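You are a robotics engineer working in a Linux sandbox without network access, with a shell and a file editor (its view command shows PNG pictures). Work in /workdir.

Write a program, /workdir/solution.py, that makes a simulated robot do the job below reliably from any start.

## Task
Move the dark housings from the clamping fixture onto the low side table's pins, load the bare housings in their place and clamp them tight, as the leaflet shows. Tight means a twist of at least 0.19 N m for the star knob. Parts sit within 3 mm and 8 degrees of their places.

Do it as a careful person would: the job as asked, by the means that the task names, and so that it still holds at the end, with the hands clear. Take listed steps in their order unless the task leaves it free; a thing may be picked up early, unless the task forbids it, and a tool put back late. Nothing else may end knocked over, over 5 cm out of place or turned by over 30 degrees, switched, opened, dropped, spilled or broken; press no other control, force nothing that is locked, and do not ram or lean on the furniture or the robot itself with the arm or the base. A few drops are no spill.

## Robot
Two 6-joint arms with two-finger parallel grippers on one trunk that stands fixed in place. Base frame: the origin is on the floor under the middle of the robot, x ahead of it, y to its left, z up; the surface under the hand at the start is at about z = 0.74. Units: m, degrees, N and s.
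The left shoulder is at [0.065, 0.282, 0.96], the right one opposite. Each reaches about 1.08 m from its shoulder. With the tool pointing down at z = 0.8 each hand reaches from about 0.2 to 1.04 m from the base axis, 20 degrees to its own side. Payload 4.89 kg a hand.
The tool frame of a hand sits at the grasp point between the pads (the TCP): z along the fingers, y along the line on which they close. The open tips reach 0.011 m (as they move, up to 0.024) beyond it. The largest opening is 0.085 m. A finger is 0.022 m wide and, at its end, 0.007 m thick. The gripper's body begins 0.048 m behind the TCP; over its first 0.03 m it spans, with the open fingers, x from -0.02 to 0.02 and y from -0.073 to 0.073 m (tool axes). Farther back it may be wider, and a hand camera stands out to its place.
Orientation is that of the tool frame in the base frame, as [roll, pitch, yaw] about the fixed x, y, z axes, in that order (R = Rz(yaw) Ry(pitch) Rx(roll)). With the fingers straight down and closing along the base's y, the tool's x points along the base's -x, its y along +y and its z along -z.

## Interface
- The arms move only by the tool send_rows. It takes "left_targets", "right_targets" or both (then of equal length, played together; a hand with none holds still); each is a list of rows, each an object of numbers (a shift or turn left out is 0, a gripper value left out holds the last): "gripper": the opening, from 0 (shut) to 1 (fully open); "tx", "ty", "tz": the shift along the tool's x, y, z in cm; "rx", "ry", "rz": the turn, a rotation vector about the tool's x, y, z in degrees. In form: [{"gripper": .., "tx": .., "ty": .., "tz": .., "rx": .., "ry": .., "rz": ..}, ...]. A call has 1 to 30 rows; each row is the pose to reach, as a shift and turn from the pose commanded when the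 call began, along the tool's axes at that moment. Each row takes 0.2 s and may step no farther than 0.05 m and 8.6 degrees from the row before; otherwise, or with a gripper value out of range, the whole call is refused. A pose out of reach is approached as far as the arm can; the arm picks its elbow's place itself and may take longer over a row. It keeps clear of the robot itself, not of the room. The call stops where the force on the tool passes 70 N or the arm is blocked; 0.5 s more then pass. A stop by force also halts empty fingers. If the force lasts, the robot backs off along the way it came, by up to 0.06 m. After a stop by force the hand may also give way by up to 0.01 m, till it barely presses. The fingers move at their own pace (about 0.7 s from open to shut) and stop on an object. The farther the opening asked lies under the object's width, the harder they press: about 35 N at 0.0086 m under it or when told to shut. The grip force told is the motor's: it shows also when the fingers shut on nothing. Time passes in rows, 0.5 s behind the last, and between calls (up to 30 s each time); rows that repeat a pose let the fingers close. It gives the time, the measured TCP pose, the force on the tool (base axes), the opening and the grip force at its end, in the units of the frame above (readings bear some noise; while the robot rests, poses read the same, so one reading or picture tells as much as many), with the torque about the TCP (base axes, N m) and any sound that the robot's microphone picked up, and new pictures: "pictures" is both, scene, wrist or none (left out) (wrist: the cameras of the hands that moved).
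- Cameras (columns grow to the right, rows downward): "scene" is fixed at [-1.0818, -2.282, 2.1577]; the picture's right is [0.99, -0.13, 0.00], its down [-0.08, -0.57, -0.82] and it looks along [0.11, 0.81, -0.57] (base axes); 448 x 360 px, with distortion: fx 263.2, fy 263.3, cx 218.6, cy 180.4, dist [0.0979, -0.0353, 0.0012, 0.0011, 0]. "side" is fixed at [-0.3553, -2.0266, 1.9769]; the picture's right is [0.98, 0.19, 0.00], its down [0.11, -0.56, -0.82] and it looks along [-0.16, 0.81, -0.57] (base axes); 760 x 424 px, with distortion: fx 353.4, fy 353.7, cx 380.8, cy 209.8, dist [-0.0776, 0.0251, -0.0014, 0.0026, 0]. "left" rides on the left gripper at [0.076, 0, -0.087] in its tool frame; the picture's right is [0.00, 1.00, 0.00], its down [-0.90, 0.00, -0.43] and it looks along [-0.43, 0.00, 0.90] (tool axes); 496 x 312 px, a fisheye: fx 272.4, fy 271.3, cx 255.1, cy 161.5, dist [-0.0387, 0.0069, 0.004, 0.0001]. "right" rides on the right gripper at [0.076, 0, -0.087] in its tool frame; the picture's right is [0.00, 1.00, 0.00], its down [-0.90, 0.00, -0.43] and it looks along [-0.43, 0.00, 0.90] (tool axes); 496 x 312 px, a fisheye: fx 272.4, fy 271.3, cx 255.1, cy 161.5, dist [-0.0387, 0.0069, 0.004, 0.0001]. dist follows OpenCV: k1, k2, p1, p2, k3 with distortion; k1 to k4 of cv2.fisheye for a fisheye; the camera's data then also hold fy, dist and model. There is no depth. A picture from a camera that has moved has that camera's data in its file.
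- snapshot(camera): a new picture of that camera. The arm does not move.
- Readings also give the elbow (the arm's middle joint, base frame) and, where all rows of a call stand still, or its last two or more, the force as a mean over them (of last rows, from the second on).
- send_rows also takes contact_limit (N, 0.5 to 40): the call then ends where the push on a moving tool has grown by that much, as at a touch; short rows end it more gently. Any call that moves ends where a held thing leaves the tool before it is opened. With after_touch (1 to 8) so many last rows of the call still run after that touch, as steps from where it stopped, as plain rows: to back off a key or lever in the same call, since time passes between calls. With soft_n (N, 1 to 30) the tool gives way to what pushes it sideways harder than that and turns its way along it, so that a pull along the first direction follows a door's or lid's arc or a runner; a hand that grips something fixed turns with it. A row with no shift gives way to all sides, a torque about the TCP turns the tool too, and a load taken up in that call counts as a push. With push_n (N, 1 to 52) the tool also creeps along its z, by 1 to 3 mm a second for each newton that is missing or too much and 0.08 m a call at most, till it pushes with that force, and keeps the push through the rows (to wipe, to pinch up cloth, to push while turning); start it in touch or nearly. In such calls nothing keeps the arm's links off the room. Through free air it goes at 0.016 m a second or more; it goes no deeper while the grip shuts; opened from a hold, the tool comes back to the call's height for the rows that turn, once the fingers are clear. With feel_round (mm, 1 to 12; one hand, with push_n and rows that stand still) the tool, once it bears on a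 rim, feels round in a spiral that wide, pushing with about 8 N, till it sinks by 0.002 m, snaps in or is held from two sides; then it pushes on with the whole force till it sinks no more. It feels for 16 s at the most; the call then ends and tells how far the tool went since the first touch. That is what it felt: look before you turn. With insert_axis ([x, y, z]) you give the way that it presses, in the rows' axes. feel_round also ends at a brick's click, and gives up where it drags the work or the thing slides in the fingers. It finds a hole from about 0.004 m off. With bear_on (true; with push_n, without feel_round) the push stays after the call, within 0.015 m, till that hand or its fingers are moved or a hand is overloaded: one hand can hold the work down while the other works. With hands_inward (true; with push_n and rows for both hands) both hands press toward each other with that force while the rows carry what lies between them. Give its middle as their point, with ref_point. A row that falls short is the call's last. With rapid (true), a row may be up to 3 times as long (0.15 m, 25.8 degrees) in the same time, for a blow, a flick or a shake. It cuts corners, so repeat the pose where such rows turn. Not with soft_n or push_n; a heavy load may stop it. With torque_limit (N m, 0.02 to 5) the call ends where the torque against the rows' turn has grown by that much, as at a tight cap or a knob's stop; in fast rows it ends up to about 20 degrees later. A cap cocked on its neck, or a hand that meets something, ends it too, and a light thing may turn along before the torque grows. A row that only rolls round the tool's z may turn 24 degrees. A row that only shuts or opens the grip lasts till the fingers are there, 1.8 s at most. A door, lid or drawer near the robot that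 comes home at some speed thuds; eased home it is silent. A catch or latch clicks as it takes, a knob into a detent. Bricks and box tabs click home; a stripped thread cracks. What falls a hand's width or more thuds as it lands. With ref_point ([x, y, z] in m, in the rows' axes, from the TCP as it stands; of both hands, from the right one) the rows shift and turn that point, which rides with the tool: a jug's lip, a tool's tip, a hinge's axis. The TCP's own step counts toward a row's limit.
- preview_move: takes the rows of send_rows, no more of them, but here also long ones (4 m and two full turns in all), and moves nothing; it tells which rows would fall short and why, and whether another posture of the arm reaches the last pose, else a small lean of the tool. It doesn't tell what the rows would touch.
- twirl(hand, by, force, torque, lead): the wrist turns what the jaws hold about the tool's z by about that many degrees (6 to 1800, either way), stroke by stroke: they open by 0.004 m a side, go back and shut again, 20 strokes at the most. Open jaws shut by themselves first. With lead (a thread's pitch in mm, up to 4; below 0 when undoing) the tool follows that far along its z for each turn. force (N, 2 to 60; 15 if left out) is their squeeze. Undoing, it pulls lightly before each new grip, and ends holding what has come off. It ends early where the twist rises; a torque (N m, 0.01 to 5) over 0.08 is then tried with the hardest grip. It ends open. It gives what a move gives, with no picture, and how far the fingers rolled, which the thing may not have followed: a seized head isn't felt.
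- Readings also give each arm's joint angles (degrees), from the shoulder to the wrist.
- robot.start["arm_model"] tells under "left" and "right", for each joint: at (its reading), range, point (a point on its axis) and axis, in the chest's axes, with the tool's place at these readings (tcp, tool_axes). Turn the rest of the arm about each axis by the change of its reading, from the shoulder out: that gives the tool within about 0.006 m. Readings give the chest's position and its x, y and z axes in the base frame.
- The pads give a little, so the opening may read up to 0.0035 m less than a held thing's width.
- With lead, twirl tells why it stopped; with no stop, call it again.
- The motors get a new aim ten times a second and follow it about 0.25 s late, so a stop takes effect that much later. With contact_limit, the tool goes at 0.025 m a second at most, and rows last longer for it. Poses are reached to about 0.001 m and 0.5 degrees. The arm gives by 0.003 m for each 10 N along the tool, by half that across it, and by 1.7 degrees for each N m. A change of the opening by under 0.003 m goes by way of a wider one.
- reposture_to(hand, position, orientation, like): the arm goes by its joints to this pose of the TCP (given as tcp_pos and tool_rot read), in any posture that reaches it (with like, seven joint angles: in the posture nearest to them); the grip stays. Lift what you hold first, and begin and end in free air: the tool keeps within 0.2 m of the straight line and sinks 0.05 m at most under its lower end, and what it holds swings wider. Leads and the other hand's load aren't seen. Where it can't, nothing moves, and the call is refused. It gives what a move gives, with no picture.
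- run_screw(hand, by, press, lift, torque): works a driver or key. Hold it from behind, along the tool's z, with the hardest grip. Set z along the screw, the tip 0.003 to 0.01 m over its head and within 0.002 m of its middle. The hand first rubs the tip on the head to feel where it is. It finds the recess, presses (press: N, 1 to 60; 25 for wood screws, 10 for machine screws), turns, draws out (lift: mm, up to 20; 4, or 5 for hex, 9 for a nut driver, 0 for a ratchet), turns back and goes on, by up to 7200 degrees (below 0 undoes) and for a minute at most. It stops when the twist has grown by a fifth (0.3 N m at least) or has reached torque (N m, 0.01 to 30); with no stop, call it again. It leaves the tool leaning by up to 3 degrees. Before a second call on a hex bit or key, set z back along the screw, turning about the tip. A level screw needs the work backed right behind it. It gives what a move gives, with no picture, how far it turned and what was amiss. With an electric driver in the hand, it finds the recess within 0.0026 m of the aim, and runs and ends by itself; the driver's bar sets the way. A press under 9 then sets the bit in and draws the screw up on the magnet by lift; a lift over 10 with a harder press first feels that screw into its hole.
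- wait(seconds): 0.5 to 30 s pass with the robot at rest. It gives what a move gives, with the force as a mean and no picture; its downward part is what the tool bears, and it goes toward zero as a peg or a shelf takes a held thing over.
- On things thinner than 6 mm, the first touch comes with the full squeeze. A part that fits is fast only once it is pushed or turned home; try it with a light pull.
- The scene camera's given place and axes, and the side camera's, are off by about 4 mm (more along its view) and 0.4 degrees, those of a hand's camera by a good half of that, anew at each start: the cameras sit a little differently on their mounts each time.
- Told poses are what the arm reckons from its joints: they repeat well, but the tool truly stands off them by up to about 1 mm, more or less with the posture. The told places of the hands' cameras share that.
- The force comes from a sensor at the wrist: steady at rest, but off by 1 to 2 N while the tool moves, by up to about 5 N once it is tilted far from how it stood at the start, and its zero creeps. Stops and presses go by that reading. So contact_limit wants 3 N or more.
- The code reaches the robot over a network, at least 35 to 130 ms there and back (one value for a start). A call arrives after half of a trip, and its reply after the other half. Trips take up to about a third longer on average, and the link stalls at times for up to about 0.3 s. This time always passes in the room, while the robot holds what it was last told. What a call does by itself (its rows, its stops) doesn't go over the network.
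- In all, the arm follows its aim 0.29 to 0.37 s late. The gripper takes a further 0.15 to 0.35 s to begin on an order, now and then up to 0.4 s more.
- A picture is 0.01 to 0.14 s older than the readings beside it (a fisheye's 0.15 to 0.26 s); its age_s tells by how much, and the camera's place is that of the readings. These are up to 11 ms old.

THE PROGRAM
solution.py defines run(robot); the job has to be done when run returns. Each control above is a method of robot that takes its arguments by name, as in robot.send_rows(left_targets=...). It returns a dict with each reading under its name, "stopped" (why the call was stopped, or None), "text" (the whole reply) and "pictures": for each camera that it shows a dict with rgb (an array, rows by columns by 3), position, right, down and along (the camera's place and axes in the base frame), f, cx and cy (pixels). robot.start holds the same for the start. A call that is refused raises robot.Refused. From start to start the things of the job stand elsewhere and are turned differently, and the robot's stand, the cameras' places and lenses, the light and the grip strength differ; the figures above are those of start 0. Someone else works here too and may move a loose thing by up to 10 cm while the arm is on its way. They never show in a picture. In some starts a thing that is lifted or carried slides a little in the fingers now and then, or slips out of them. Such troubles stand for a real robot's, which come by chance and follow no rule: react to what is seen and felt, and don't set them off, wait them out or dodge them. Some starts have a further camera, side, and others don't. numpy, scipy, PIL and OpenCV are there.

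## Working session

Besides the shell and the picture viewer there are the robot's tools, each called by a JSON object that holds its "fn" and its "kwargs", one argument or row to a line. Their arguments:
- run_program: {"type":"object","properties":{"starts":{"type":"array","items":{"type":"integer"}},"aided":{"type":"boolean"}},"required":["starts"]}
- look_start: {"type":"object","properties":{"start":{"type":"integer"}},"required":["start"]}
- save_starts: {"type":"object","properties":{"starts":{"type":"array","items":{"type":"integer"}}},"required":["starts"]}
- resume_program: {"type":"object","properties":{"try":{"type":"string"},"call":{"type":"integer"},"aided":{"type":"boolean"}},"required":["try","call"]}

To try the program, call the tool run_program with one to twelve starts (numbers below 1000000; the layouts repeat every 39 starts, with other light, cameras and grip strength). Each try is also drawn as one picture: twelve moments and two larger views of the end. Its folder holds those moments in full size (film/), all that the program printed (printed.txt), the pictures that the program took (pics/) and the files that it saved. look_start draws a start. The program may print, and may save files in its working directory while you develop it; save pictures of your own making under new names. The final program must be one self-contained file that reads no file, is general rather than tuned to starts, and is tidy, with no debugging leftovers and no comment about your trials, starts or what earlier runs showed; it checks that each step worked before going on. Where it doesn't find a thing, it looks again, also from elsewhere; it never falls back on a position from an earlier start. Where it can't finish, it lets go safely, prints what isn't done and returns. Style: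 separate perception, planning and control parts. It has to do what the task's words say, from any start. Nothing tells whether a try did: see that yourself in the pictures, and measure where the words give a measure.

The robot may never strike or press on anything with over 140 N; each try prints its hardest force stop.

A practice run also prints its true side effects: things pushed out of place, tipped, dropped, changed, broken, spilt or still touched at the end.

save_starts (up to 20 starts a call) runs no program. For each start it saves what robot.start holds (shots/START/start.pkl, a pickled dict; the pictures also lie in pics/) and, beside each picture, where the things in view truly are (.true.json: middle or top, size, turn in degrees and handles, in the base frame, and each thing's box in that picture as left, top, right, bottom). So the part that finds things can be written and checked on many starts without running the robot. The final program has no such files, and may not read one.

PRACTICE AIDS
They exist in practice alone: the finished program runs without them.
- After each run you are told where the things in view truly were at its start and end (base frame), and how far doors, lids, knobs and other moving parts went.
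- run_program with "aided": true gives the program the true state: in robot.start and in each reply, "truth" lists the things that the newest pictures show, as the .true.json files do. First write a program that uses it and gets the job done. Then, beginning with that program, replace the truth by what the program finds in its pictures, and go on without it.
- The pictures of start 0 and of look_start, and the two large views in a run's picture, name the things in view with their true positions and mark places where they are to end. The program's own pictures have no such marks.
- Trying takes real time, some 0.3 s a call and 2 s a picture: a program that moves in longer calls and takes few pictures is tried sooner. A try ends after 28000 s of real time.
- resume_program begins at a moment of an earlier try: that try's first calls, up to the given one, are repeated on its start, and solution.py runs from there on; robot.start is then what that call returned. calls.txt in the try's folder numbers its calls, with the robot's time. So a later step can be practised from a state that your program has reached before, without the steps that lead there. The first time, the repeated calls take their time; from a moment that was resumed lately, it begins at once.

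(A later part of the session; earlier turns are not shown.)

```bash
cd /workdir && wc -l src/*.py && cat build.py && cat dev/wrap.py
```

```text
   27 src/00_head.py
   97 src/10_geometry.py
  275 src/20_shapes.py
   87 src/30_views.py
  164 src/32_fitting.py
  192 src/34_scene.py
  101 src/40_kinematics.py
   58 src/42_grips.py
  236 src/44_planner.py
   91 src/50_control.py
  259 src/52_worker.py
  109 src/60_job.py
 1696 total
import glob,sys
text="\n\n".join(open(f).read().rstrip()+"\n" for f in sorted(glob.glob('/workdir/src/*.py')))
open('/workdir/dev/sol.py','w').write(text)
if 'final' in sys.argv: open('/workdir/solution.py','w').write(text)
elif 'dev' in sys.argv: open('/workdir/solution.py','w').write(text+"\n\n"+open('/workdir/dev/wrap.py').read())
print(len(text.splitlines()),'lines')
# ---- development wrapper ----
import pickle as _pk, time as _tm, os as _os, traceback as _tb
_run=run; _LOG=[]; _OUT=open('dev.txt','w'); _S={}
def _p(*a):
    print(f"[{len(_LOG)} {_S.get('t',0):.0f}s]",*a,file=_OUT,flush=True)
def _ps(t):
    m=t.middle; R=t.pose[:3,:3]
    return f"{t.shape.name} ({m[0]:.4f} {m[1]:.4f} {m[2]:.4f}) yaw {np.degrees(np.arctan2(R[1,0],R[0,0])):.1f} lean {lean_of(t.pose):.1f}"
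def _err(t):
    T=_S.get('truth') or []; T=T['things'] if isinstance(T,dict) else T
    T=[x for x in T if t.shape.name in x['name']]
    if not T: return ''
    x=min(T,key=lambda x:np.linalg.norm(t.middle-x['centre'])); R=t.pose[:3,:3]; m=360/t.shape.symmetry
    dy=(np.degrees(np.arctan2(R[1,0],R[0,0]))-x['yaw']-(30 if t.shape is KNOB else 0)+m/2)%m-m/2
    return f"ERR {np.round((t.middle-x['centre'])*1e3,1)} dyaw {dy:.1f} lean {lean_of(t.pose):.1f}/{x['tilt']}"
def _gd(g):
    c=g.pose[:3,1]; return f"yaw{np.degrees(np.arctan2(-c[0],c[1])):.1f} tilt{180-lean_of(g.pose):.1f} at{np.round(g.pose[:3,3]*1e3,1)} sp{g.spare*1e3:.0f}"
class _Rec:
    def __init__(s,r): s._r=r; s.start=r.start; s.Refused=r.Refused; s._keep('start',{},r.start)
    def _keep(s,n,k,r):
        _S['t']=r.get('t',_S.get('t',0))
        if r.get('truth'): _S['truth']=r['truth']
        d={a:b for a,b in r.items() if a!='text'}; d['pictures']={h:v for h,v in (r.get('pictures') or {}).items() if h in HANDS}; d['call']=(n,k)
        with open('log.pks','ab') as f: _pk.dump(d,f)
        _LOG.append(n)
    def __getattr__(s,n):
        def f(**k):
            r=getattr(s._r,n)(**k); s._keep(n,k,r)
            if r.get('stopped'):
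                h='left' if ('left_targets' in k or k.get('hand')=='left') else 'right'
                _p('  stop',r['stopped'][:70],r[h+'_tcp_pos'],'F',r[h+'_wrist_force'],'T',r[h+'_wrist_torque'])
            return r
        return f
def _hook(cls,name,after=None,before=None):
    f=getattr(cls,name)
    def g(self,*a,**k):
        if before: before(self,*a,**k)
        try: r=f(self,*a,**k)
        except Trouble as e:
            if not getattr(e,'told',0): e.told=1; _p('!!',name,e)
            if after and name in('_confirm','_measure_grip'): after(self,None,*a,**k)
            raise
        if after: after(self,r,*a,**k)
        return r
    setattr(cls,name,g)
def _dump(w):
    with open('states.pks','ab') as f: _pk.dump((len(_LOG),[(t.shape.name,t.pose) for t in w.scene.things],{h:w.arms[h].camera.mount for h in HANDS},w.scene.table,w.hold and (w.hold.hand,w.hold.thing.shape.name,w.hold.grip.pose)),f)
_hook(Worker,'pick',before=lambda w,h:(_dump(w),_p('PICK',h.hand,_ps(h.thing),_gd(h.grip))))
_hook(Worker,'_confirm',lambda w,r,t,v,tol:_p('  confirm',_ps(t),f"fit {w.scene.fit(t,v[-1:]):.2f}",_err(t),'gone',[x.shape.name for x in w.scene.gone(v)]))
_hook(Worker,'_measure_grip',lambda w,r,v:w.hold and (_dump(w),_p('  grip',_gd(w.hold.grip),f"w {w.arms[w.hold.hand].width*1e3:.1f} fit {w.scene.fit(w.hold.thing,[v]):.2f}",_err(w.hold.thing))))
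_hook(Worker,'_seat',lambda w,r,d:_p('  seated; station',np.round(d.station.pose[:2,3],4)),lambda w,d:_p(' SEAT',np.round(d.pose[:3,3],4),'station',np.round(d.station.pose[:2,3],4)))
_hook(Worker,'_set_down',None,lambda w,d:_p(' RELAY',np.round(d.pose[:3,3],4),f"lean {lean_of(d.pose):.0f}"))
_hook(Worker,'tighten',lambda w,r,h:_p('TIGHT',r,_ps(h.thing),_err(h.thing)))
_hook(Worker,'recover',None,lambda w:_p('RECOVER'))
_hook(Worker,'_move'); _hook(Worker,'place'); _hook(Job,'advance')
_hook(Worker,'look_around',lambda w,r,p:(_dump(w),_p('LOOKED',np.round(p,2),'missing',[m.name for m in w.scene.missing()])))
_hook(Worker,'survey',lambda w,r:(_dump(w),_p('SURVEY missing',[m.name for m in w.scene.missing()])))
def run(robot):
    t=_tm.process_time()
    try: _run(_Rec(robot))
    except Exception: _p(_tb.format_exc()); raise
    finally: print(f'cpu {_tm.process_time()-t:.0f}s'); _p('END')
```

```bash
cd /workdir && cat src/00_head.py src/10_geometry.py src/20_shapes.py src/30_views.py
```

```text
"""Change the housings on a clamping fixture.

The dark housings go onto the side table's pins, the bare ones onto the fixture's pins, then
the spider goes onto the post and the star knob is screwed tight. The parts of this file:

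    geometry     poses and outlines
    shapes       what the things and the gripper look like
    perception   finds the things in the pictures of the hands' cameras
    planning     chooses grasps, free spots and paths that touch nothing
    control      moves the arms and checks every step
    job          the order of the work
"""
import itertools
from contextlib import contextmanager, suppress
from dataclasses import dataclass, replace
from functools import cache, cached_property

import cv2
import numpy as np
from scipy.linalg import block_diag
from scipy.spatial import ConvexHull
from scipy.spatial.transform import Rotation

MM = 0.001
TABLE_Z = 0.74
HANDS = ("right", "left")
TIGHT = 0.19        # N m
# ---------------------------------------------------------------------------------------------
# Geometry
# ---------------------------------------------------------------------------------------------

def frame(position=(0.0, 0.0, 0.0), rotation=np.eye(3)):
    """A pose as a 4 x 4 matrix, or a stack of them."""
    position, rotation = np.asarray(position, float), np.asarray(rotation, float)
    pose = np.zeros(np.broadcast_shapes(position.shape[:-1], rotation.shape[:-2]) + (4, 4))
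    pose[..., :3, :3], pose[..., :3, 3], pose[..., 3, 3] = rotation, position, 1.0
    return pose


def shift(x=0.0, y=0.0, z=0.0):
    return frame((x, y, z))


def turn(axis, degrees):
    return frame(rotation=Rotation.from_euler(axis, degrees, degrees=True).as_matrix())


def motion(step):
    """The pose for a shift and a rotation vector, given as six numbers."""
    return frame(step[..., :3], Rotation.from_rotvec(step[..., 3:]).as_matrix())


def step_of(pose):
    """The shift and the rotation vector of a pose, as six numbers."""
    rotation = Rotation.from_matrix(pose[..., :3, :3]).as_rotvec()
    return np.concatenate([pose[..., :3, 3], rotation], axis=-1)


def inverse(pose):
    return np.linalg.inv(pose)


def carry(pose, points):
    """Points given in a frame (or in each of a stack of frames), in that frame's parent."""
    return points @ np.swapaxes(pose[..., :3, :3], -1, -2) + pose[..., None, :3, 3]


def nudged(pose, step, pivot):
    """A pose shifted and turned about a pivot, all in base axes."""
    return frame(pivot) @ motion(step) @ frame(-pivot) @ pose


def apart(first, second):
    """Distance (m) and angle (degrees) between two poses."""
    step = step_of(inverse(first) @ second)
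    return np.linalg.norm(step[..., :3], axis=-1), np.degrees(np.linalg.norm(step[..., 3:], axis=-1))


def lean_of(pose):
    """Angle (degrees) between a frame's z axis and the upright."""
    return np.degrees(np.arccos(np.clip(pose[..., 2, 2], -1.0, 1.0)))


def unit(vectors):
    return vectors / (np.linalg.norm(vectors, axis=-1, keepdims=True) + 1e-12)


def rounded(*circles):
    """The anticlockwise convex outline around circles given as (x, y, radius)."""
    angles = np.radians(np.arange(0, 360, 15))
    ring = np.c_[np.cos(angles), np.sin(angles)]
    points = np.vstack([(x, y) + ring * radius * 1.005 for x, y, radius in circles])
    return points[ConvexHull(points).vertices]


def box(x0, x1, y0, y1):
    x0, x1, y0, y1 = *sorted((x0, x1)), *sorted((y0, y1))
    return np.array([(x0, y0), (x1, y0), (x1, y1), (x0, y1)], float)


def along(outline, spacing):
    """Evenly spaced points on a closed outline, and its direction at each."""
    sides = np.roll(outline, -1, axis=0) - outline
    lengths = np.linalg.norm(sides, axis=1)
    ends = np.cumsum(lengths)
    count = max(6, round(ends[-1] / spacing))
    places = (np.arange(count) + 0.5) * ends[-1] / count
    side = np.searchsorted(ends, places)
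    directions = unit(sides[side])
    return outline[side] + directions * (places - ends[side] + lengths[side])[:, None], directions


def outward(directions):
    """The level outward normals of an anticlockwise outline."""
    return np.c_[directions[:, 1], -directions[:, 0], np.zeros(len(directions))]


def at_height(points, z):
    return np.c_[points, np.full(len(points), float(z))]


def depth_in(outline, place):
    """How far a place lies inside an outline (negative outside)."""
    return cv2.pointPolygonTest(outline.astype(np.float32), (float(place[0]), float(place[1])), True)
# ---------------------------------------------------------------------------------------------
# Shapes (dimensions in mm, each shape in its own frame with z up from its underside)
# ---------------------------------------------------------------------------------------------

GREEN, DARK, LIGHT, YELLOW, BLUE, TAN, CREAM, MASKED, NOT_DARK = range(9)
UP = np.array([0.0, 0.0, 1.0])
NEAR = 20 * MM


class Shape:
    """A rigid body made of convex prisms, with the contours and colours that a camera sees."""

    def __init__(self, name, spacing, symmetry=1):
        self.name = name
        self.spacing = spacing
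        self.symmetry = symmetry            # how often a full turn about z brings it onto itself
        self.solids = []                    # (face planes, lowest corner, highest corner)
        self.skin = np.zeros((0, 3))        # points spread over the surface
        self.contours = np.zeros((0, 14))   # point, direction, both faces' normals, is a crease, range
        self.patches = np.zeros((0, 8))     # point, normal, colour, weight
        self.seats = []                     # poses that it offers to other things

    def prism(self, outline, low, high, seen="top side bottom", place=np.eye(4)):
        """Add a convex prism; `seen` names the edges that show in pictures."""
        corners = carry(place, np.vstack([at_height(outline, low), at_height(outline, high)]) * MM)
        planes = np.unique(ConvexHull(corners).equations.round(7), axis=0)
        self.solids.append((planes, corners.min(axis=0), corners.max(axis=0)))
        points, directions = along(outline, self.spacing)
        for name, z, face in (("top", high, UP), ("bottom", low, -UP)):
            if name in seen:
                self._contour(at_height(points, z), at_height(directions, 0), outward(directions), face, 1, place)
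        count = max(1, round((high - low) / self.spacing))
        if "side" in seen:
            faces = outward(unit(np.roll(outline, -1, axis=0) - outline))
            before = np.roll(faces, 1, axis=0)
            for z in low + (np.arange(count) + 0.5) * (high - low) / count:
                self._contour(at_height(outline, z), UP, faces, before, np.sum(faces * before, 1) < 0.7, place)
        rings = [at_height(points, z) * MM for z in np.linspace(low, high, count + 1)]
        self.skin = np.vstack([self.skin, carry(place, np.vstack(rings))] + [corners] * (len(outline) < 9))

    def mark(self, outline, z, within=np.inf):
        """Add the contour of a hole or of a spot in a level face, which shows within some distance."""
        points, directions = along(outline, self.spacing)
        self._contour(at_height(points, z), at_height(directions, 0), UP, UP, 1, np.eye(4), within * MM)

    def colour(self, points, normals, colour, weight):
        """Add surface points of one colour, which share a weight."""
        columns = [np.broadcast_to(normals, points.shape), np.tile((colour, weight / len(points)), (len(points), 1))]
        self.patches = np.vstack([self.patches, np.hstack([points * MM] + columns)])

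    def colour_ring(self, outline, z, spacing, colour, weight, normal=UP):
        self.colour(at_height(along(outline, spacing)[0], z), normal, colour, weight)

    def colour_wall(self, outline, heights, spacing, colour, weight):
        points, directions = along(outline, spacing)
        for z in heights:
            self.colour(at_height(points, z), outward(directions), colour, weight / len(heights))

    def _contour(self, points, direction, face, other_face, crease, place, within=np.inf):
        vectors = [np.broadcast_to(v, points.shape) @ place[:3, :3].T for v in (direction, face, other_face)]
        rows = np.c_[carry(place, points * MM), np.hstack(vectors), np.broadcast_to(crease, len(points)),
                     np.full(len(points), within)]
        self.contours = np.vstack([self.contours, rows])

    @cached_property
    def middle(self):
        return (self.skin.min(axis=0) + self.skin.max(axis=0)) / 2

    @cached_property
    def radius(self):
        return np.linalg.norm(self.skin - self.middle, axis=1).max()

    @cached_property
    def pivot(self):
        """The middle of what shows from above."""
        return np.average(self.patches[:, :3], axis=0, weights=self.patches[:, 7] * (self.patches[:, 5] > 0))

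    def distance(self, points, limit):
        """How far at least points lie outside the body (negative inside), up to a limit."""
        nearest = np.full(len(points), limit)
        for planes, low, high in self.solids:
            outside_box = np.maximum(low - points, points - high).max(axis=1)
            close = np.flatnonzero(outside_box < limit)
            outside = (points[close] @ planes[:, :3].T + planes[:, 3]).max(axis=1)
            nearest[close] = np.minimum(nearest[close], np.maximum(outside, outside_box[close]))
        return nearest

    def hides(self, points, eye, margin=-0.7 * MM):
        """Which points the body, grown by a margin, hides from an eye."""
        planes = np.vstack([solid[0] for solid in self.solids])
        firsts = np.cumsum([0] + [len(solid[0]) for solid in self.solids[:-1]])
        start = points @ planes[:, :3].T + planes[:, 3] - margin
        slope = planes[:, :3] @ eye + planes[:, 3] - margin - start + 1e-12
        crossing = -start / slope
        enters = np.maximum.reduceat(np.where(slope < 0, crossing, 0.0), firsts, axis=1)
        leaves = np.minimum.reduceat(np.where(slope > 0, crossing, 1.0), firsts, axis=1)
        return np.any(np.maximum(enters, 0.0) < np.minimum(leaves, 1.0), axis=1)


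def disc(x, y, radius):
    return rounded((x, y, radius))


def housing_shape(name, colour):
    """A diamond foot, a drop-shaped body and a cap with a bright boss; x points to the dot."""
    shape = Shape(name, spacing=6)
    shape.prism(rounded((-2, 0, 27.6), (39, 0, 8), (-38, 0, 9)), 0, 6, "top bottom")
    shape.prism(HOUSING_BODY, 6, 71, "side")
    shape.prism(rounded((-2, 0, 26.5), (18.5, 0, 12.5)), 71, 77, "top bottom")
    shape.prism(disc(-2, 0, 13), 77, 84, "top")
    shape.mark(disc(-2, 0, 6.7), 84)
    shape.mark(disc(22.9, 0, 4.5), 77.3)
    shape.mark(disc(-2, 0, 13), 77, within=150)
    for angle in np.radians((60, 120, 180, 240, 300)):
        shape.mark(disc(-2 + 22 * np.cos(angle), 22 * np.sin(angle), 2.2), 78.5, within=150)
    shape.mark(disc(39, 0, 2.9), 6)
    shape.mark(disc(-38, 0, 3.9), 6)
    shape.colour_wall(HOUSING_BODY, (15, 30, 45, 62), 14, colour, 10)
    shape.colour_ring(disc(-2, 0, 19), 77, 20, colour, 1.5)
    shape.colour(at_height(np.array([(x * 33, y * 9) for x in (1, -1) for y in (1, -1)]), 6), UP, colour, 1.5)
    shape.colour_ring(rounded((0, 0, 20), (30, 0, 5), (-30, 0, 5)), 0, 20, colour, 4, -UP)
    shape.colour_ring(disc(-2, 0, 10), 84, 8, LIGHT, 1.5)
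    shape.colour_ring(disc(-2, 0, 2.5), 84, 4, DARK, 1)
    shape.colour_ring(disc(22.9, 0, 1.5), 77, 4, YELLOW, 1.5)
    return shape


def spider_shape():
    """A hub with a square hole along x and y, and four arms on the diagonals."""
    shape = Shape("spider", spacing=7, symmetry=4)
    shape.prism(disc(0, 0, 18), 0, 20, "top side")
    shape.mark(box(-7, 7, -7, 7), 20)
    for x in (49.5, -49.5):
        shape.prism(rounded((x, 49.5, 10), (-x, -49.5, 10)), 0, 10, "top bottom")
        shape.colour(at_height(np.outer((-1, -0.7, -0.4, 0.4, 0.7, 1), (x, 49.5)), 10), UP, TAN, 2)
    shape.colour_ring(disc(0, 0, 13), 20, 10, TAN, 1)
    return shape


def knob_shape():
    """A six-pointed star with a point along x."""
    shape = Shape("star knob", spacing=3, symmetry=6)
    angles = np.radians(np.arange(0, 360, 30))
    star = np.c_[np.cos(angles), np.sin(angles)] * np.tile((20.0, 16.5), 6)[:, None]
    shape.prism(star[::2], 0, 20, "")
    shape.mark(star, 20)
    shape.mark(disc(0, 0, 4.2), 20)
    shape.colour_ring(disc(0, 0, 13), 20, 7, DARK, 2)
    shape.colour_wall(disc(0, 0, 17), (6, 14), 12, DARK, 2)
    shape.colour_ring(disc(0, 0, 29), 0, 15, NOT_DARK, 2)
    return shape


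def add_seat(shape, x, y, base, top, toward, colour):
    """A round pad between a yellow-collared and a dark pin; `toward` is +1 or -1 along y."""
    shape.prism(disc(x, y, 22), base, top, "top")
    shape.colour_ring(disc(x, y, 14), top, 15, colour, 1)
    for offset, collar in ((41, YELLOW), (-36, DARK)):
        shape.prism(disc(x, y + toward * offset, 7.5), base, top, "top")
        shape.prism(box(x - 3, x + 3, y + toward * offset - 3, y + toward * offset + 3), top, top + 15, "")
        shape.colour_ring(disc(x, y + toward * offset, 4.5), top, 5, collar, 0.5)
    shape.seats.append(shift(x * MM, (y + 2 * toward) * MM, top * MM) @ turn("z", 90 * toward))


def fixture_shape():
    shape = Shape("fixture", spacing=9, symmetry=2)
    shape.prism(box(-95, 95, -125, 125), 0, 14, "top")
    shape.colour_ring(box(-86, 86, -116, 116), 14, 40, LIGHT, 6)
    shape.colour_ring(box(-110, 110, -140, 140), 0, 45, GREEN, 5)
    for x, y in itertools.product((1, -1), repeat=2):
        add_seat(shape, 50 * x, 50 * y, 14, 26, y, LIGHT)
        shape.mark(disc(82 * x, 112 * y, 4), 14)
    shape.prism(box(-6.9, 6.9, -6.9, 6.9), 14, 122, "side")
    shape.prism(disc(0, 0, 3.7), 122, 144, "top")
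    return shape


def side_table_shape():
    shape = Shape("side table", spacing=9)
    shape.prism(box(-98, 98, -126, 120), 54, 62.5, "")
    shape.mark(box(-95.8, 95.8, -123.8, 117.6), 62.5)
    shape.colour_ring(box(-80, 80, -114, 108), 62.5, 40, BLUE, 6)
    shape.colour_ring(box(-10, 10, -100, 100), 62.5, 50, BLUE, 2)
    for x, y in itertools.product((1, -1), repeat=2):
        add_seat(shape, 48 * x, 59 * y, 62, 69, -1, CREAM)
        leg = np.array([83 * x, 108 * y - 3])
        shape.prism(leg + box(-15, 15, -15, 15), 0, 3, "")
        shape.prism(leg + box(-8, 8, -8, 8), 3, 54, "")
    return shape


def leaflet_shape():
    """A sheet that leans back on a prop, away from its lower edge along y."""
    shape = Shape("leaflet", spacing=25)
    length, sheet = 306, turn("y", -60)
    shape.prism(box(0, length, -210, 210), -2, 0, "top", sheet)
    shape.prism(np.array([(5, 0), (193, 0), (153, 256)]), -208, 208, "", turn("x", 90))
    face = np.array(list(itertools.product(np.linspace(0.05, 0.95, 6) * length, np.linspace(-204, 204, 7), [0])))
    shape.colour(carry(sheet, face), sheet[:3, 2], CREAM, 6)
    border = [(-8, y) for y in range(-200, 201, 50)] + [(x, y) for x in (2, 10, 20) for y in (-218, 218)]
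    shape.colour(at_height(np.array(border), 0), UP, GREEN, 3)
    return shape


def finger_reach(opening):
    """How far the finger tips stand beyond the TCP at an opening."""
    return np.sqrt((57.5 * MM) ** 2 - (opening / 2 - 5.7 * MM) ** 2) - 33 * MM


def finger_shape(opening):
    """Both fingers with their knuckles, in the tool frame."""
    shape = Shape("gripper", spacing=12)
    half, tip = opening / 2 / MM, finger_reach(opening) / MM
    for side in (1, -1):
        shape.prism(box(-11, 11, side * half, side * (half + 7.5)), tip - 7, tip, "")
        shape.prism(box(-11, 11, side * half, side * (half + 13.5)), tip - 39, tip - 7, "")
        shape.prism(box(-20, 20, side * (half - 2), side * (half + 32)), -50, tip - 42, "")
        shape.prism(box(-20, 20, side * 25, side * 73), -100, -48, "")
    return shape


@cache
def gripper_points(opening):
    """Points all over the gripper and its camera, in the tool frame."""
    shape = finger_shape(opening)
    shape.spacing = 18
    shape.prism(box(-20, 20, -25, 25), -90, -48, "")
    shape.prism(box(-55, -30, -30, 30), -118, -82, "")
    shape.prism(box(60, 100, -16, 16), -115, -83, "")
    shape.prism(disc(0, 0, 40), -150, -90, "")
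    undersides = np.array([(0, 0, -48), (70, 0, -83), (80, 0, -83), (90, 0, -83), (48, 0, -100)]) * MM
    return np.vstack([shape.skin, undersides])


HOUSING_BODY = rounded((-2, 0, 25), (18.5, 0, 11))
DARK_HOUSING = housing_shape("dark housing", DARK)
BARE_HOUSING = housing_shape("bare housing", LIGHT)
SPIDER = spider_shape()
KNOB = knob_shape()
FIXTURE = fixture_shape()
SIDE_TABLE = side_table_shape()
LEAFLET = leaflet_shape()

STATIONS = (SIDE_TABLE, FIXTURE, LEAFLET)
HOUSINGS = (DARK_HOUSING, BARE_HOUSING)
PARTS = (*HOUSINGS, SPIDER, KNOB)
EXPECTED = {SIDE_TABLE: 1, FIXTURE: 1, LEAFLET: 1, DARK_HOUSING: 4, BARE_HOUSING: 4, SPIDER: 1, KNOB: 1}

SPIDER_SEAT, KNOB_SEAT = 110 * MM, 138 * MM     # heights on the fixture; the knob's is where its thread starts
KNOB_TRAVEL = 8 * MM
THREAD_LEAD = 1.25                              # mm
LEAD_IN = {DARK_HOUSING: 15 * MM, BARE_HOUSING: 15 * MM, SPIDER: 34 * MM, KNOB: 6 * MM}    # from a pin's tip down


def turns_of(shape):
    """The turns about z in which a shape fits its seat."""
    return np.array([turn("z", yaw) for yaw in range(0, 360, 10 if shape is KNOB else 360 // shape.symmetry)])


@dataclass(eq=False)
class Thing:
    """A shape at a pose in the base frame."""
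    shape: Shape
    pose: np.ndarray

    @property
    def middle(self):
        return carry(self.pose, self.shape.middle[None])[0]

    @property
    def pivot(self):
        return carry(self.pose, self.shape.pivot[None])[0]

    def distance(self, points, limit=NEAR):
        return self.shape.distance(carry(inverse(self.pose), points), limit)
# ---------------------------------------------------------------------------------------------
# Perception: pictures
# ---------------------------------------------------------------------------------------------

# Log ratios red/green and blue/green of each colour, relative to those of the table top.
TINTS = {GREEN: (0.0, 0.0), LIGHT: (0.17, 0.15), YELLOW: (0.27, -0.22), BLUE: (-0.02, 0.33),
         TAN: (0.40, -0.07), CREAM: (0.21, 0.05)}
DARK_BELOW = -0.25      # log brightness, relative to the table top, under which grey is dark


def tool_pose(reading, hand):
    rotation = Rotation.from_euler("xyz", reading[f"{hand}_tool_rot"], degrees=True)
    return frame(reading[f"{hand}_tcp_pos"], rotation.as_matrix())


class Camera:
    """A hand's camera, with what the pictures have told about its mount and its colours."""

    def __init__(self):
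        self.mount = np.zeros(6)
        self.table_colour = np.log([105.0, 128.0, 122.0])

    def colours_of(self, rgb):
        """The colour class of each pixel, judged against the green table top."""
        logs = np.log(rgb + 8.0)
        red, green, blue = np.moveaxis(logs, -1, 0)
        table = (green - (red + blue) / 2 > 0.07) & (green > blue - 0.03) & (green > np.maximum(red + 0.06, 4.2))
        if table.mean() > 0.03:
            self.table_colour = np.median(logs[table], axis=0)
        logs -= self.table_colour
        red, blue = logs[..., 0] - logs[..., 1], logs[..., 2] - logs[..., 1]
        misfit = [(red - tint[0]) ** 2 + (blue - tint[1]) ** 2 for tint in TINTS.values()]
        colours = np.array(list(TINTS), np.uint8)[np.argmin(misfit, axis=0)]
        brightness = logs.mean(axis=-1)
        colours[np.isin(colours, (LIGHT, CREAM)) & (brightness < DARK_BELOW)] = DARK
        colours[brightness < -0.8] = DARK
        return colours


class View:
    """One fisheye picture of a hand's camera."""

    def __init__(self, camera, reading, hand):
        picture = reading["pictures"][hand]
        axes = np.transpose([picture["right"], picture["down"], picture["along"]])
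        self.camera = camera
        self.told = frame(picture["position"], Rotation.from_matrix(axes).as_matrix())
        self.focal = np.array([picture["f"], picture["fy"]])
        self.centre = np.array([picture["cx"], picture["cy"]])
        self.lens = np.r_[picture["dist"][::-1], 1.0]
        self.tool = tool_pose(reading, hand)
        smooth = cv2.GaussianBlur(np.array(picture["rgb"], np.float32), (0, 0), 0.7)
        self.slopes = [cv2.Sobel(smooth, -1, *order, scale=0.125) for order in ((1, 0), (0, 1))]
        self.colours = camera.colours_of(smooth)
        self._mask_gripper(reading[f"{hand}_gripper_width"])

    @property
    def pose(self):
        return self.told @ motion(self.camera.mount)

    def project(self, points):
        """Pixel coordinates of points in the base frame."""
        pose = self.pose
        local = (points - pose[:3, 3]) @ pose[:3, :3]
        radius = np.hypot(local[..., 0], local[..., 1]) + 1e-9
        angle = np.minimum(np.arctan2(radius, local[..., 2]), 1.5)
        scale = angle * np.polyval(self.lens, angle ** 2) / radius
        return local[..., :2] * scale[..., None] * self.focal + self.centre

    def colours_at(self, pixels):
        """Colour classes at pixel coordinates; MASKED outside the picture and on the gripper."""
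        last = np.array(self.colours.shape[::-1]) - 1
        index = np.clip(np.rint(pixels), 0, last).astype(int)
        return self.colours[index[..., 1], index[..., 0]]

    def _mask_gripper(self, opening):
        height, width = self.colours.shape
        pixels = np.stack(np.meshgrid(np.arange(1.5, width, 4), np.arange(1.5, height, 4)), axis=-1)
        offsets = (pixels - self.centre) / self.focal
        bent = np.linalg.norm(offsets, axis=-1, keepdims=True)
        angle = bent / np.polyval(self.lens, bent ** 2)
        rays = np.concatenate([unit(offsets) * np.sin(angle), np.cos(angle)], axis=-1)
        in_tool = inverse(self.tool) @ self.pose
        hidden = finger_shape(opening).hides(carry(in_tool, rays.reshape(-1, 3)), in_tool[:3, 3], 1.5 * MM)
        mask = cv2.resize(hidden.reshape(rays.shape[:2]).astype(np.uint8), (width, height))
        self.colours[mask > 0] = MASKED
        self.colours[:3] = self.colours[-3:] = self.colours[:, :3] = self.colours[:, -3:] = MASKED
```

```bash
cd /workdir && cat src/32_fitting.py src/34_scene.py
```

```text
# ---------------------------------------------------------------------------------------------
# Perception: fitting shapes to pictures
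# ---------------------------------------------------------------------------------------------

def likeness_table():
    """How well a seen colour (column) bears out an expected one (row)."""
    table = np.eye(NOT_DARK + 1, MASKED + 1, dtype=np.float32)
    table[NOT_DARK] = 1.0 - table[DARK]
    table[:, MASKED] = 0.4
    table[DARK, LIGHT] = 0.2
    table[LIGHT, [CREAM, DARK]] = 0.8, 0.3
    table[YELLOW, [CREAM, TAN]] = 0.4
    table[CREAM, [LIGHT, DARK]] = 0.3
    return table


def play(millimetres, degrees, axes=np.eye(3)):
    """How far a pose may be off along and about three axes, as a matrix that scales unit steps."""
    return block_diag(axes * np.multiply(millimetres, MM), axes * np.radians(degrees))


LIKENESS = likeness_table()
MOUNT_PLAY = play((2.5, 2.5, 2.5), (0.35, 0.35, 0.35))


def in_sight(points, view, scene):
    """Which points show in a view, hidden neither by the gripper nor by a thing of the scene."""
    shows = view.colours_at(view.project(points)) != MASKED
    eye = view.pose[:3, 3]
    rays = unit(points - eye)
    for thing in scene:
        toward = thing.middle - eye
        close = np.flatnonzero(shows & (toward @ toward - (rays @ toward) ** 2 < thing.shape.radius ** 2))
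        if len(close):
            local = carry(inverse(thing.pose), np.vstack([eye, points[close]]))
            shows[close] = ~thing.shape.hides(local[1:], local[0])
    return shows


def patch_weights(thing, view, scene):
    """How much each colour patch of a thing counts in a view."""
    patches = thing.shape.patches
    points = carry(thing.pose, patches[:, :3])
    facing = np.sum(patches[:, 3:6] @ thing.pose[:3, :3].T * unit(view.pose[:3, 3] - points), axis=1)
    return patches[:, 7] * np.maximum(facing, 0.0) * in_sight(points, view, {thing, *scene})


def exposure(thing, views, scene):
    """How much of a thing some views show; a clear view of it counts about a third."""
    return sum(patch_weights(thing, view, scene).sum() for view in views) / thing.shape.patches[:, 7].sum()


def best_views(thing, views, scene, count=6):
    """The views that show most of a thing."""
    worth = [exposure(thing, [view], scene) / np.linalg.norm(view.pose[:3, 3] - thing.middle) for view in views]
    return [views[i] for i in np.argsort(worth)[::-1][:count] if worth[i] > 0.1 * max(worth)]


def colour_fit(thing, poses, views, scene):
    """For each of some poses near a thing's own, how well the views' colours agree (0 to 1)."""
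    patches = thing.shape.patches
    total, weight = np.zeros(len(poses)), 1e-6
    for view in views:
        weights = patch_weights(thing, view, scene)
        used = weights > 0
        seen = view.colours_at(view.project(carry(poses, patches[used, :3])))
        total += LIKENESS[patches[used, 6].astype(int), seen] @ weights[used]
        weight += weights.sum()
    return total / weight


def search_colours(thing, views, scene, spread, rounds=6, tries=240, kept=20):
    """Move a thing to where its colours fit best, by sampling ever closer around the best poses."""
    random = np.random.default_rng(0)
    start, pivot = thing.pose, thing.pivot
    mean, cover = np.zeros(6), np.eye(6)
    for _ in range(rounds):
        steps = random.multivariate_normal(mean, cover, tries)
        fits = colour_fit(thing, nudged(start, steps @ spread.T, pivot), views, scene)
        best = steps[np.argsort(fits - 0.001 * np.sum(steps ** 2, axis=1))[-kept:]]
        mean, cover = best.mean(axis=0), 0.9 * (best - mean).T @ (best - mean) / kept + 0.1 * cover
        thing.pose = nudged(start, spread @ mean, pivot)


def visible_contours(thing, view, scene):
    """Points and directions, in the base frame, of the thing's contours that show in a view."""
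    contours = thing.shape.contours
    eye = carry(inverse(thing.pose), view.pose[None, :3, 3])
    contours = contours[np.linalg.norm(eye - contours[:, :3], axis=1) < contours[:, 13]]
    sight = unit(eye - contours[:, :3])
    one, other = np.sum(contours[:, 6:9] * sight, axis=1), np.sum(contours[:, 9:12] * sight, axis=1)
    contours = contours[np.where(contours[:, 12] > 0, np.maximum(one, other) > 0.1, one * other < 0)]
    contours = np.c_[carry(thing.pose, contours[:, :3]), contours[:, 3:6] @ thing.pose[:3, :3].T]
    return contours[in_sight(contours[:, :3], view, {thing, *scene})]


def edge_offsets(contours, view, reach):
    """Look across each contour for the picture's edge.

    Returns the edge's offset in pixels, how clear it is (0 to 1), and how many pixels the
    contour moves toward it for each metre that its point moves along the base axes.
    """
    points, directions = contours[:, :3], contours[:, 3:]
    pixels = view.project(points)
    change = (view.project(points[:, None] + 1e-4 * np.eye(3)) - pixels[:, None]) / 1e-4
    tangent = unit(np.einsum("nk,nkc->nc", directions, change))
    normal = tangent[:, ::-1] * (1, -1)
    offsets = np.arange(-reach - 0.5, reach + 0.6, 0.5)
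    line = (pixels[:, None] + normal[:, None] * offsets[:, None]).astype(np.float32)
    du, dv = (cv2.remap(slope, line, None, cv2.INTER_LINEAR) for slope in view.slopes)
    across, lengthwise = (np.linalg.norm(du * way[:, :1, None] + dv * way[:, 1:, None], axis=-1)
                          for way in (normal, tangent))
    before, here, after = across[:, :-2], across[:, 1:-1], across[:, 2:]
    strength = np.maximum(here - lengthwise[:, 1:-1] - 1.5, 0.0)
    peak = (here >= before) & (here > after) & (view.colours_at(line[:, 1:-1]) != MASKED)
    clear = strength / (strength + 6.0) * peak
    best = np.arange(len(points)), np.argmax(clear * np.exp(-(offsets[1:-1] / reach) ** 2), axis=1)
    vertex = 0.25 * (before - after)[best] / np.minimum((before - 2 * here + after)[best], -1e-6)
    return offsets[1:-1][best[1]] + np.clip(vertex, -0.25, 0.25), clear[best], np.einsum("nkc,nc->nk", change, normal)


def fit_edges(plays, views, scene, reaches=(4, 3, 2, 2), cameras=()):
    """Move things until their contours lie on the pictures' edges.

    `plays` maps each thing to how far its pose may be off. The mounts of the given cameras
    are adjusted along with the things.
    """
    slot = {unknown: slice(6 * i, 6 * i + 6) for i, unknown in enumerate([*plays, *cameras])}
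    spread = block_diag(*plays.values(), *[MOUNT_PLAY] * len(cameras))
    stiffness = np.linalg.inv(spread @ spread.T)
    moved = np.concatenate([np.zeros(6 * len(plays)), *[camera.mount for camera in cameras]])
    for reach in reaches:
        matrix, pull = stiffness.copy(), -stiffness @ moved
        for view, thing in itertools.product(views, plays):
            contours = visible_contours(thing, view, scene)
            if not len(contours):
                continue
            offset, clear, way = edge_offsets(contours, view, reach)
            rows = np.zeros((len(contours), len(moved)))
            rows[:, slot[thing]] = np.c_[way, np.cross(contours[:, :3] - thing.middle, way)]
            if view.camera in slot:
                axes, eye = view.pose[:3, :3], view.pose[:3, 3]
                rows[:, slot[view.camera]] = -np.c_[way @ axes, np.cross(contours[:, :3] - eye, way) @ axes]
            weights = clear / (1.0 + (3.0 * offset / reach) ** 2)
            matrix += rows.T * weights @ rows
            pull += rows.T @ (weights * offset)
        step = np.linalg.solve(matrix, pull)
        moved += step
        for thing in plays:
            thing.pose = nudged(thing.pose, step[slot[thing]], thing.middle)
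        for camera in cameras:
            camera.mount = moved[slot[camera]].copy()


def edge_fit(thing, views, scene):
    """The share of a thing's visible contours that lie on a clear edge."""
    found, count = 0.0, 5
    for view in views:
        contours = visible_contours(thing, view, scene)
        if len(contours):
            offset, clear, _ = edge_offsets(contours, view, 2)
            found += np.sum(np.minimum(2.0 * clear, 1.0) * np.exp(-(offset / 1.1) ** 2))
            count += len(contours)
    return found / count
# ---------------------------------------------------------------------------------------------
# Perception: finding the things
# ---------------------------------------------------------------------------------------------

class Overhead:
    """Maps, level by level, of the colours that a set of views sees over the table."""

    CELL, LEVEL, BORDER = 5 * MM, 6 * MM, 56

    def __init__(self, views):
        self.views = views
        self.places = np.stack(np.meshgrid(np.arange(0.25, 1.2, self.CELL), np.arange(-0.9, 0.55, self.CELL),
                                           indexing="ij"), axis=-1)
        self.seen, self.maps = {}, {}

    def likeness(self, colour, level):
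        """How much each place of a level looks like a colour, with a border all round."""
        if level not in self.seen:
            points = np.dstack([self.places, np.full(self.places.shape[:2], TABLE_Z + level * self.LEVEL)])
            self.seen[level] = np.array([view.colours_at(view.project(points)) for view in self.views])
        if (colour, level) not in self.maps:
            seen = self.seen[level]
            shown = seen != MASKED
            likeness = ((LIKENESS[colour][seen] * shown).sum(axis=0) + 0.15) / (shown.sum(axis=0) + 0.5)
            likeness = likeness.astype(np.float32)
            if colour == YELLOW:
                likeness = cv2.dilate(likeness, np.ones((2, 2)))
            self.maps[colour, level] = np.pad(likeness, self.BORDER, constant_values=0.3)
        return self.maps[colour, level]

    def table_outline(self):
        """The corners of the green table top."""
        green = self.likeness(GREEN, 0)[self.BORDER:-self.BORDER, self.BORDER:-self.BORDER] > 0.6
        places = self.places[cv2.erode(green.astype(np.uint8), np.ones((5, 5))) > 0]
        return places[ConvexHull(places).vertices]

    def guesses(self, shape, rests, vacant):
        """Poses of a shape in any of its resting ways at vacant places, the likeliest first."""
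        rows, columns = self.places.shape[:2]
        best, which = np.zeros((rows, columns), np.float32), np.zeros((rows, columns), int)
        for index, rest in enumerate(rests):
            points = carry(rest, shape.patches[:, :3] - 2 * MM * shape.patches[:, 3:6]) - (0.0, 0.0, TABLE_Z)
            weights = shape.patches[:, 7] * np.clip(0.4 + shape.patches[:, 3:6] @ rest[2, :3], 0.0, 1.0)
            cells = np.rint(points / (self.CELL, self.CELL, self.LEVEL)).astype(int) + (self.BORDER, self.BORDER, 0)
            score = np.zeros_like(best)
            for (i, j, level), colour, weight in zip(cells, shape.patches[:, 6].astype(int), weights / weights.sum()):
                if weight > 0:
                    cv2.scaleAdd(self.likeness(colour, level)[i:i + rows, j:j + columns], weight, score, score)
            which[score > best] = index
            best = np.maximum(best, score)
        peaks = (best == cv2.dilate(best, np.ones((11, 11)))) & (best > 0.45)
        for i, j in sorted(np.argwhere(peaks), key=lambda cell: -best[tuple(cell)]):
            guess = Thing(shape, shift(*self.places[i, j]) @ rests[which[i, j]])
            if vacant(guess):
                yield guess


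def standing(shape, yaw_step, heights=(0,)):
    """Upright poses of a shape, with its middle over the origin, at heights (mm) over the table."""
    return [shift(z=TABLE_Z + height * MM) @ turn("z", yaw) @ shift(*-shape.middle[:2])
            for height in heights for yaw in np.arange(0, 360 / shape.symmetry, yaw_step)]


def lying(shape, roll, yaws):
    """Poses of a housing that lies on the edge of its foot that faces the given way."""
    return [shift(z=TABLE_Z + 27 * MM) @ turn("z", yaw) @ turn("y", 90) @ turn("z", -roll) @ shift(*-shape.middle)
            for yaw in yaws]


def resting_ways(shape, usual):
    """Sets of poses in which a shape may rest: the usual ones, or else the others."""
    if shape in STATIONS:
        return [standing(shape, 5)] if usual else []
    if shape not in HOUSINGS:
        return [standing(shape, 10, (0,) if usual else (14, 26, 63, 110, 132))]
    if usual:
        return [standing(shape, 15, (0, 13, 26, 66))]
    leaning = [nudged(rest, np.radians([0, 0, 0, 16 * np.cos(way), 16 * np.sin(way), 0]), rest[:3, 3] + 42 * MM * UP)
               for rest in standing(shape, 20, (8,)) for way in np.radians(np.arange(0, 360, 60))]
    return [leaning] + [lying(shape, roll, np.arange(half, half + 180, 15))
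                        for roll in (61, -61, 121, -121) for half in (0, 180)]


def usual_play(shape):
    """How far the pose of a thing that was just found may be off."""
    if shape in STATIONS:
        return play((8, 8, 0.05), (0.02, 0.02, 3))
    return play((4, 4, 4), (9, 9, 10)) if shape in HOUSINGS else play((4, 4, 2), (2, 2, 8))


def ground(thing):
    """Put a thing that all but rests on the table exactly there."""
    low = carry(thing.pose, thing.shape.skin)[:, 2].min() - TABLE_Z
    if lean_of(thing.pose) < 4 and abs(thing.pose[2, 3] - TABLE_Z) < 4 * MM:
        yaw = np.degrees(np.arctan2(thing.pose[1, 0], thing.pose[0, 0]))
        level = turn("z", yaw)
        thing.pose = shift(*(thing.pivot - carry(level, thing.shape.pivot[None])[0])[:2], TABLE_Z) @ level
    elif low < 0 and thing.shape in PARTS:
        thing.pose = shift(z=-low) @ thing.pose


class Scene:
    """The things on the table, as far as the pictures have shown them."""

    FAIR_FIT, GOOD_FIT = 0.16, 0.28

    def __init__(self):
        self.things = []
        self.table = None

    def all(self, shape):
        return [thing for thing in self.things if thing.shape is shape]

    def others(self, thing):
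        return [other for other in self.things if other is not thing]

    def lacks(self, shape):
        return EXPECTED[shape] - len(self.all(shape))

    def missing(self):
        return [shape for shape in EXPECTED if self.lacks(shape)]

    def margin_on_table(self, place):
        """How far a place lies inside the table's edge."""
        return depth_in(self.table, place)

    def fit(self, thing, views):
        """How well views bear a thing out, from 0 to 1."""
        views = best_views(thing, views, self.things)
        return colour_fit(thing, thing.pose[None], views, self.things)[0] ** 2 * edge_fit(thing, views, self.things)

    def settle(self, thing, views, spread=None):
        """Fit a thing of roughly known pose to views; returns how well it fits."""
        spread = usual_play(thing.shape) if spread is None else spread
        views = best_views(thing, views, self.things)
        reaches = (9, 6, 4, 3, 2) if thing.shape is LEAFLET else (4, 3, 2, 2)
        direct, searched = Thing(thing.shape, thing.pose), Thing(thing.shape, thing.pose)
        others = self.others(thing)
        search_colours(searched, views, others, spread)
        fits = {}
        for rival in (direct, searched):
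            fit_edges({rival: spread}, views, others, reaches)
            fits[rival] = (colour_fit(rival, rival.pose[None], views, others)[0] ** 2 * edge_fit(rival, views, others))
        best = max(fits, key=fits.get)
        thing.pose = best.pose
        return fits[best]

    def gone(self, views):
        """The things whose colours some views don't show where they should."""
        return [thing for thing in self.things if exposure(thing, views, self.things) > 0.15
                and colour_fit(thing, thing.pose[None], views, self.things)[0] < 0.6]

    def survey(self, views, calibrate=False):
        """Drop the things that the views contradict and look for all that are missing."""
        cameras = list(dict.fromkeys(view.camera for view in views)) if calibrate else []
        for thing in self._shown(views, self.things):
            if self.fit(thing, views) < self.GOOD_FIT and self.settle(thing, views) < self.GOOD_FIT:
                self.things.remove(thing)
        for least in (self.FAIR_FIT, self.GOOD_FIT):
            known = list(self.things)
            for kinds in (STATIONS, PARTS):
                overhead = Overhead(views)
                if self.table is None:
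                    self.table = overhead.table_outline()
                for usual in (True, False):
                    self._look_for(kinds, usual, overhead, least)
                free = [thing for thing in self._shown(views, self.things) if calibrate or thing not in known]
                if free:
                    plays = {thing: usual_play(thing.shape) for thing in free}
                    fit_edges(plays, views, self.things, (5, 4, 3, 2, 2), cameras)
            self.things = [thing for thing in self.things if thing in known or self.fit(thing, views) > self.GOOD_FIT]
            if not self.missing():
                break
        for thing in self.things:
            ground(thing)

    def _shown(self, views, things):
        return [thing for thing in things if exposure(thing, views, self.things) > 0.25]

    def _look_for(self, kinds, usual, overhead, least):
        guesses = [guess for shape in kinds if self.lacks(shape) for rests in resting_ways(shape, usual)
                   for guess in itertools.islice(overhead.guesses(shape, rests, self._vacant), self.lacks(shape) + 2)]
        fits = {guess: self.settle(guess, overhead.views) for guess in guesses}
        for guess in sorted(guesses, key=fits.get, reverse=True):
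            if fits[guess] > least and self.lacks(guess.shape) and self._vacant(guess):
                self.things.append(guess)

    def _vacant(self, guess):
        """Whether a guess lies on the table, clear of the things already found."""
        core = carry(guess.pose, (guess.shape.skin[::7] + guess.shape.middle) / 2)
        return (self.margin_on_table(guess.pose[:2, 3]) > -10 * MM
                and all(np.mean(thing.distance(core) < 0) < 0.1 for thing in self.things))
```

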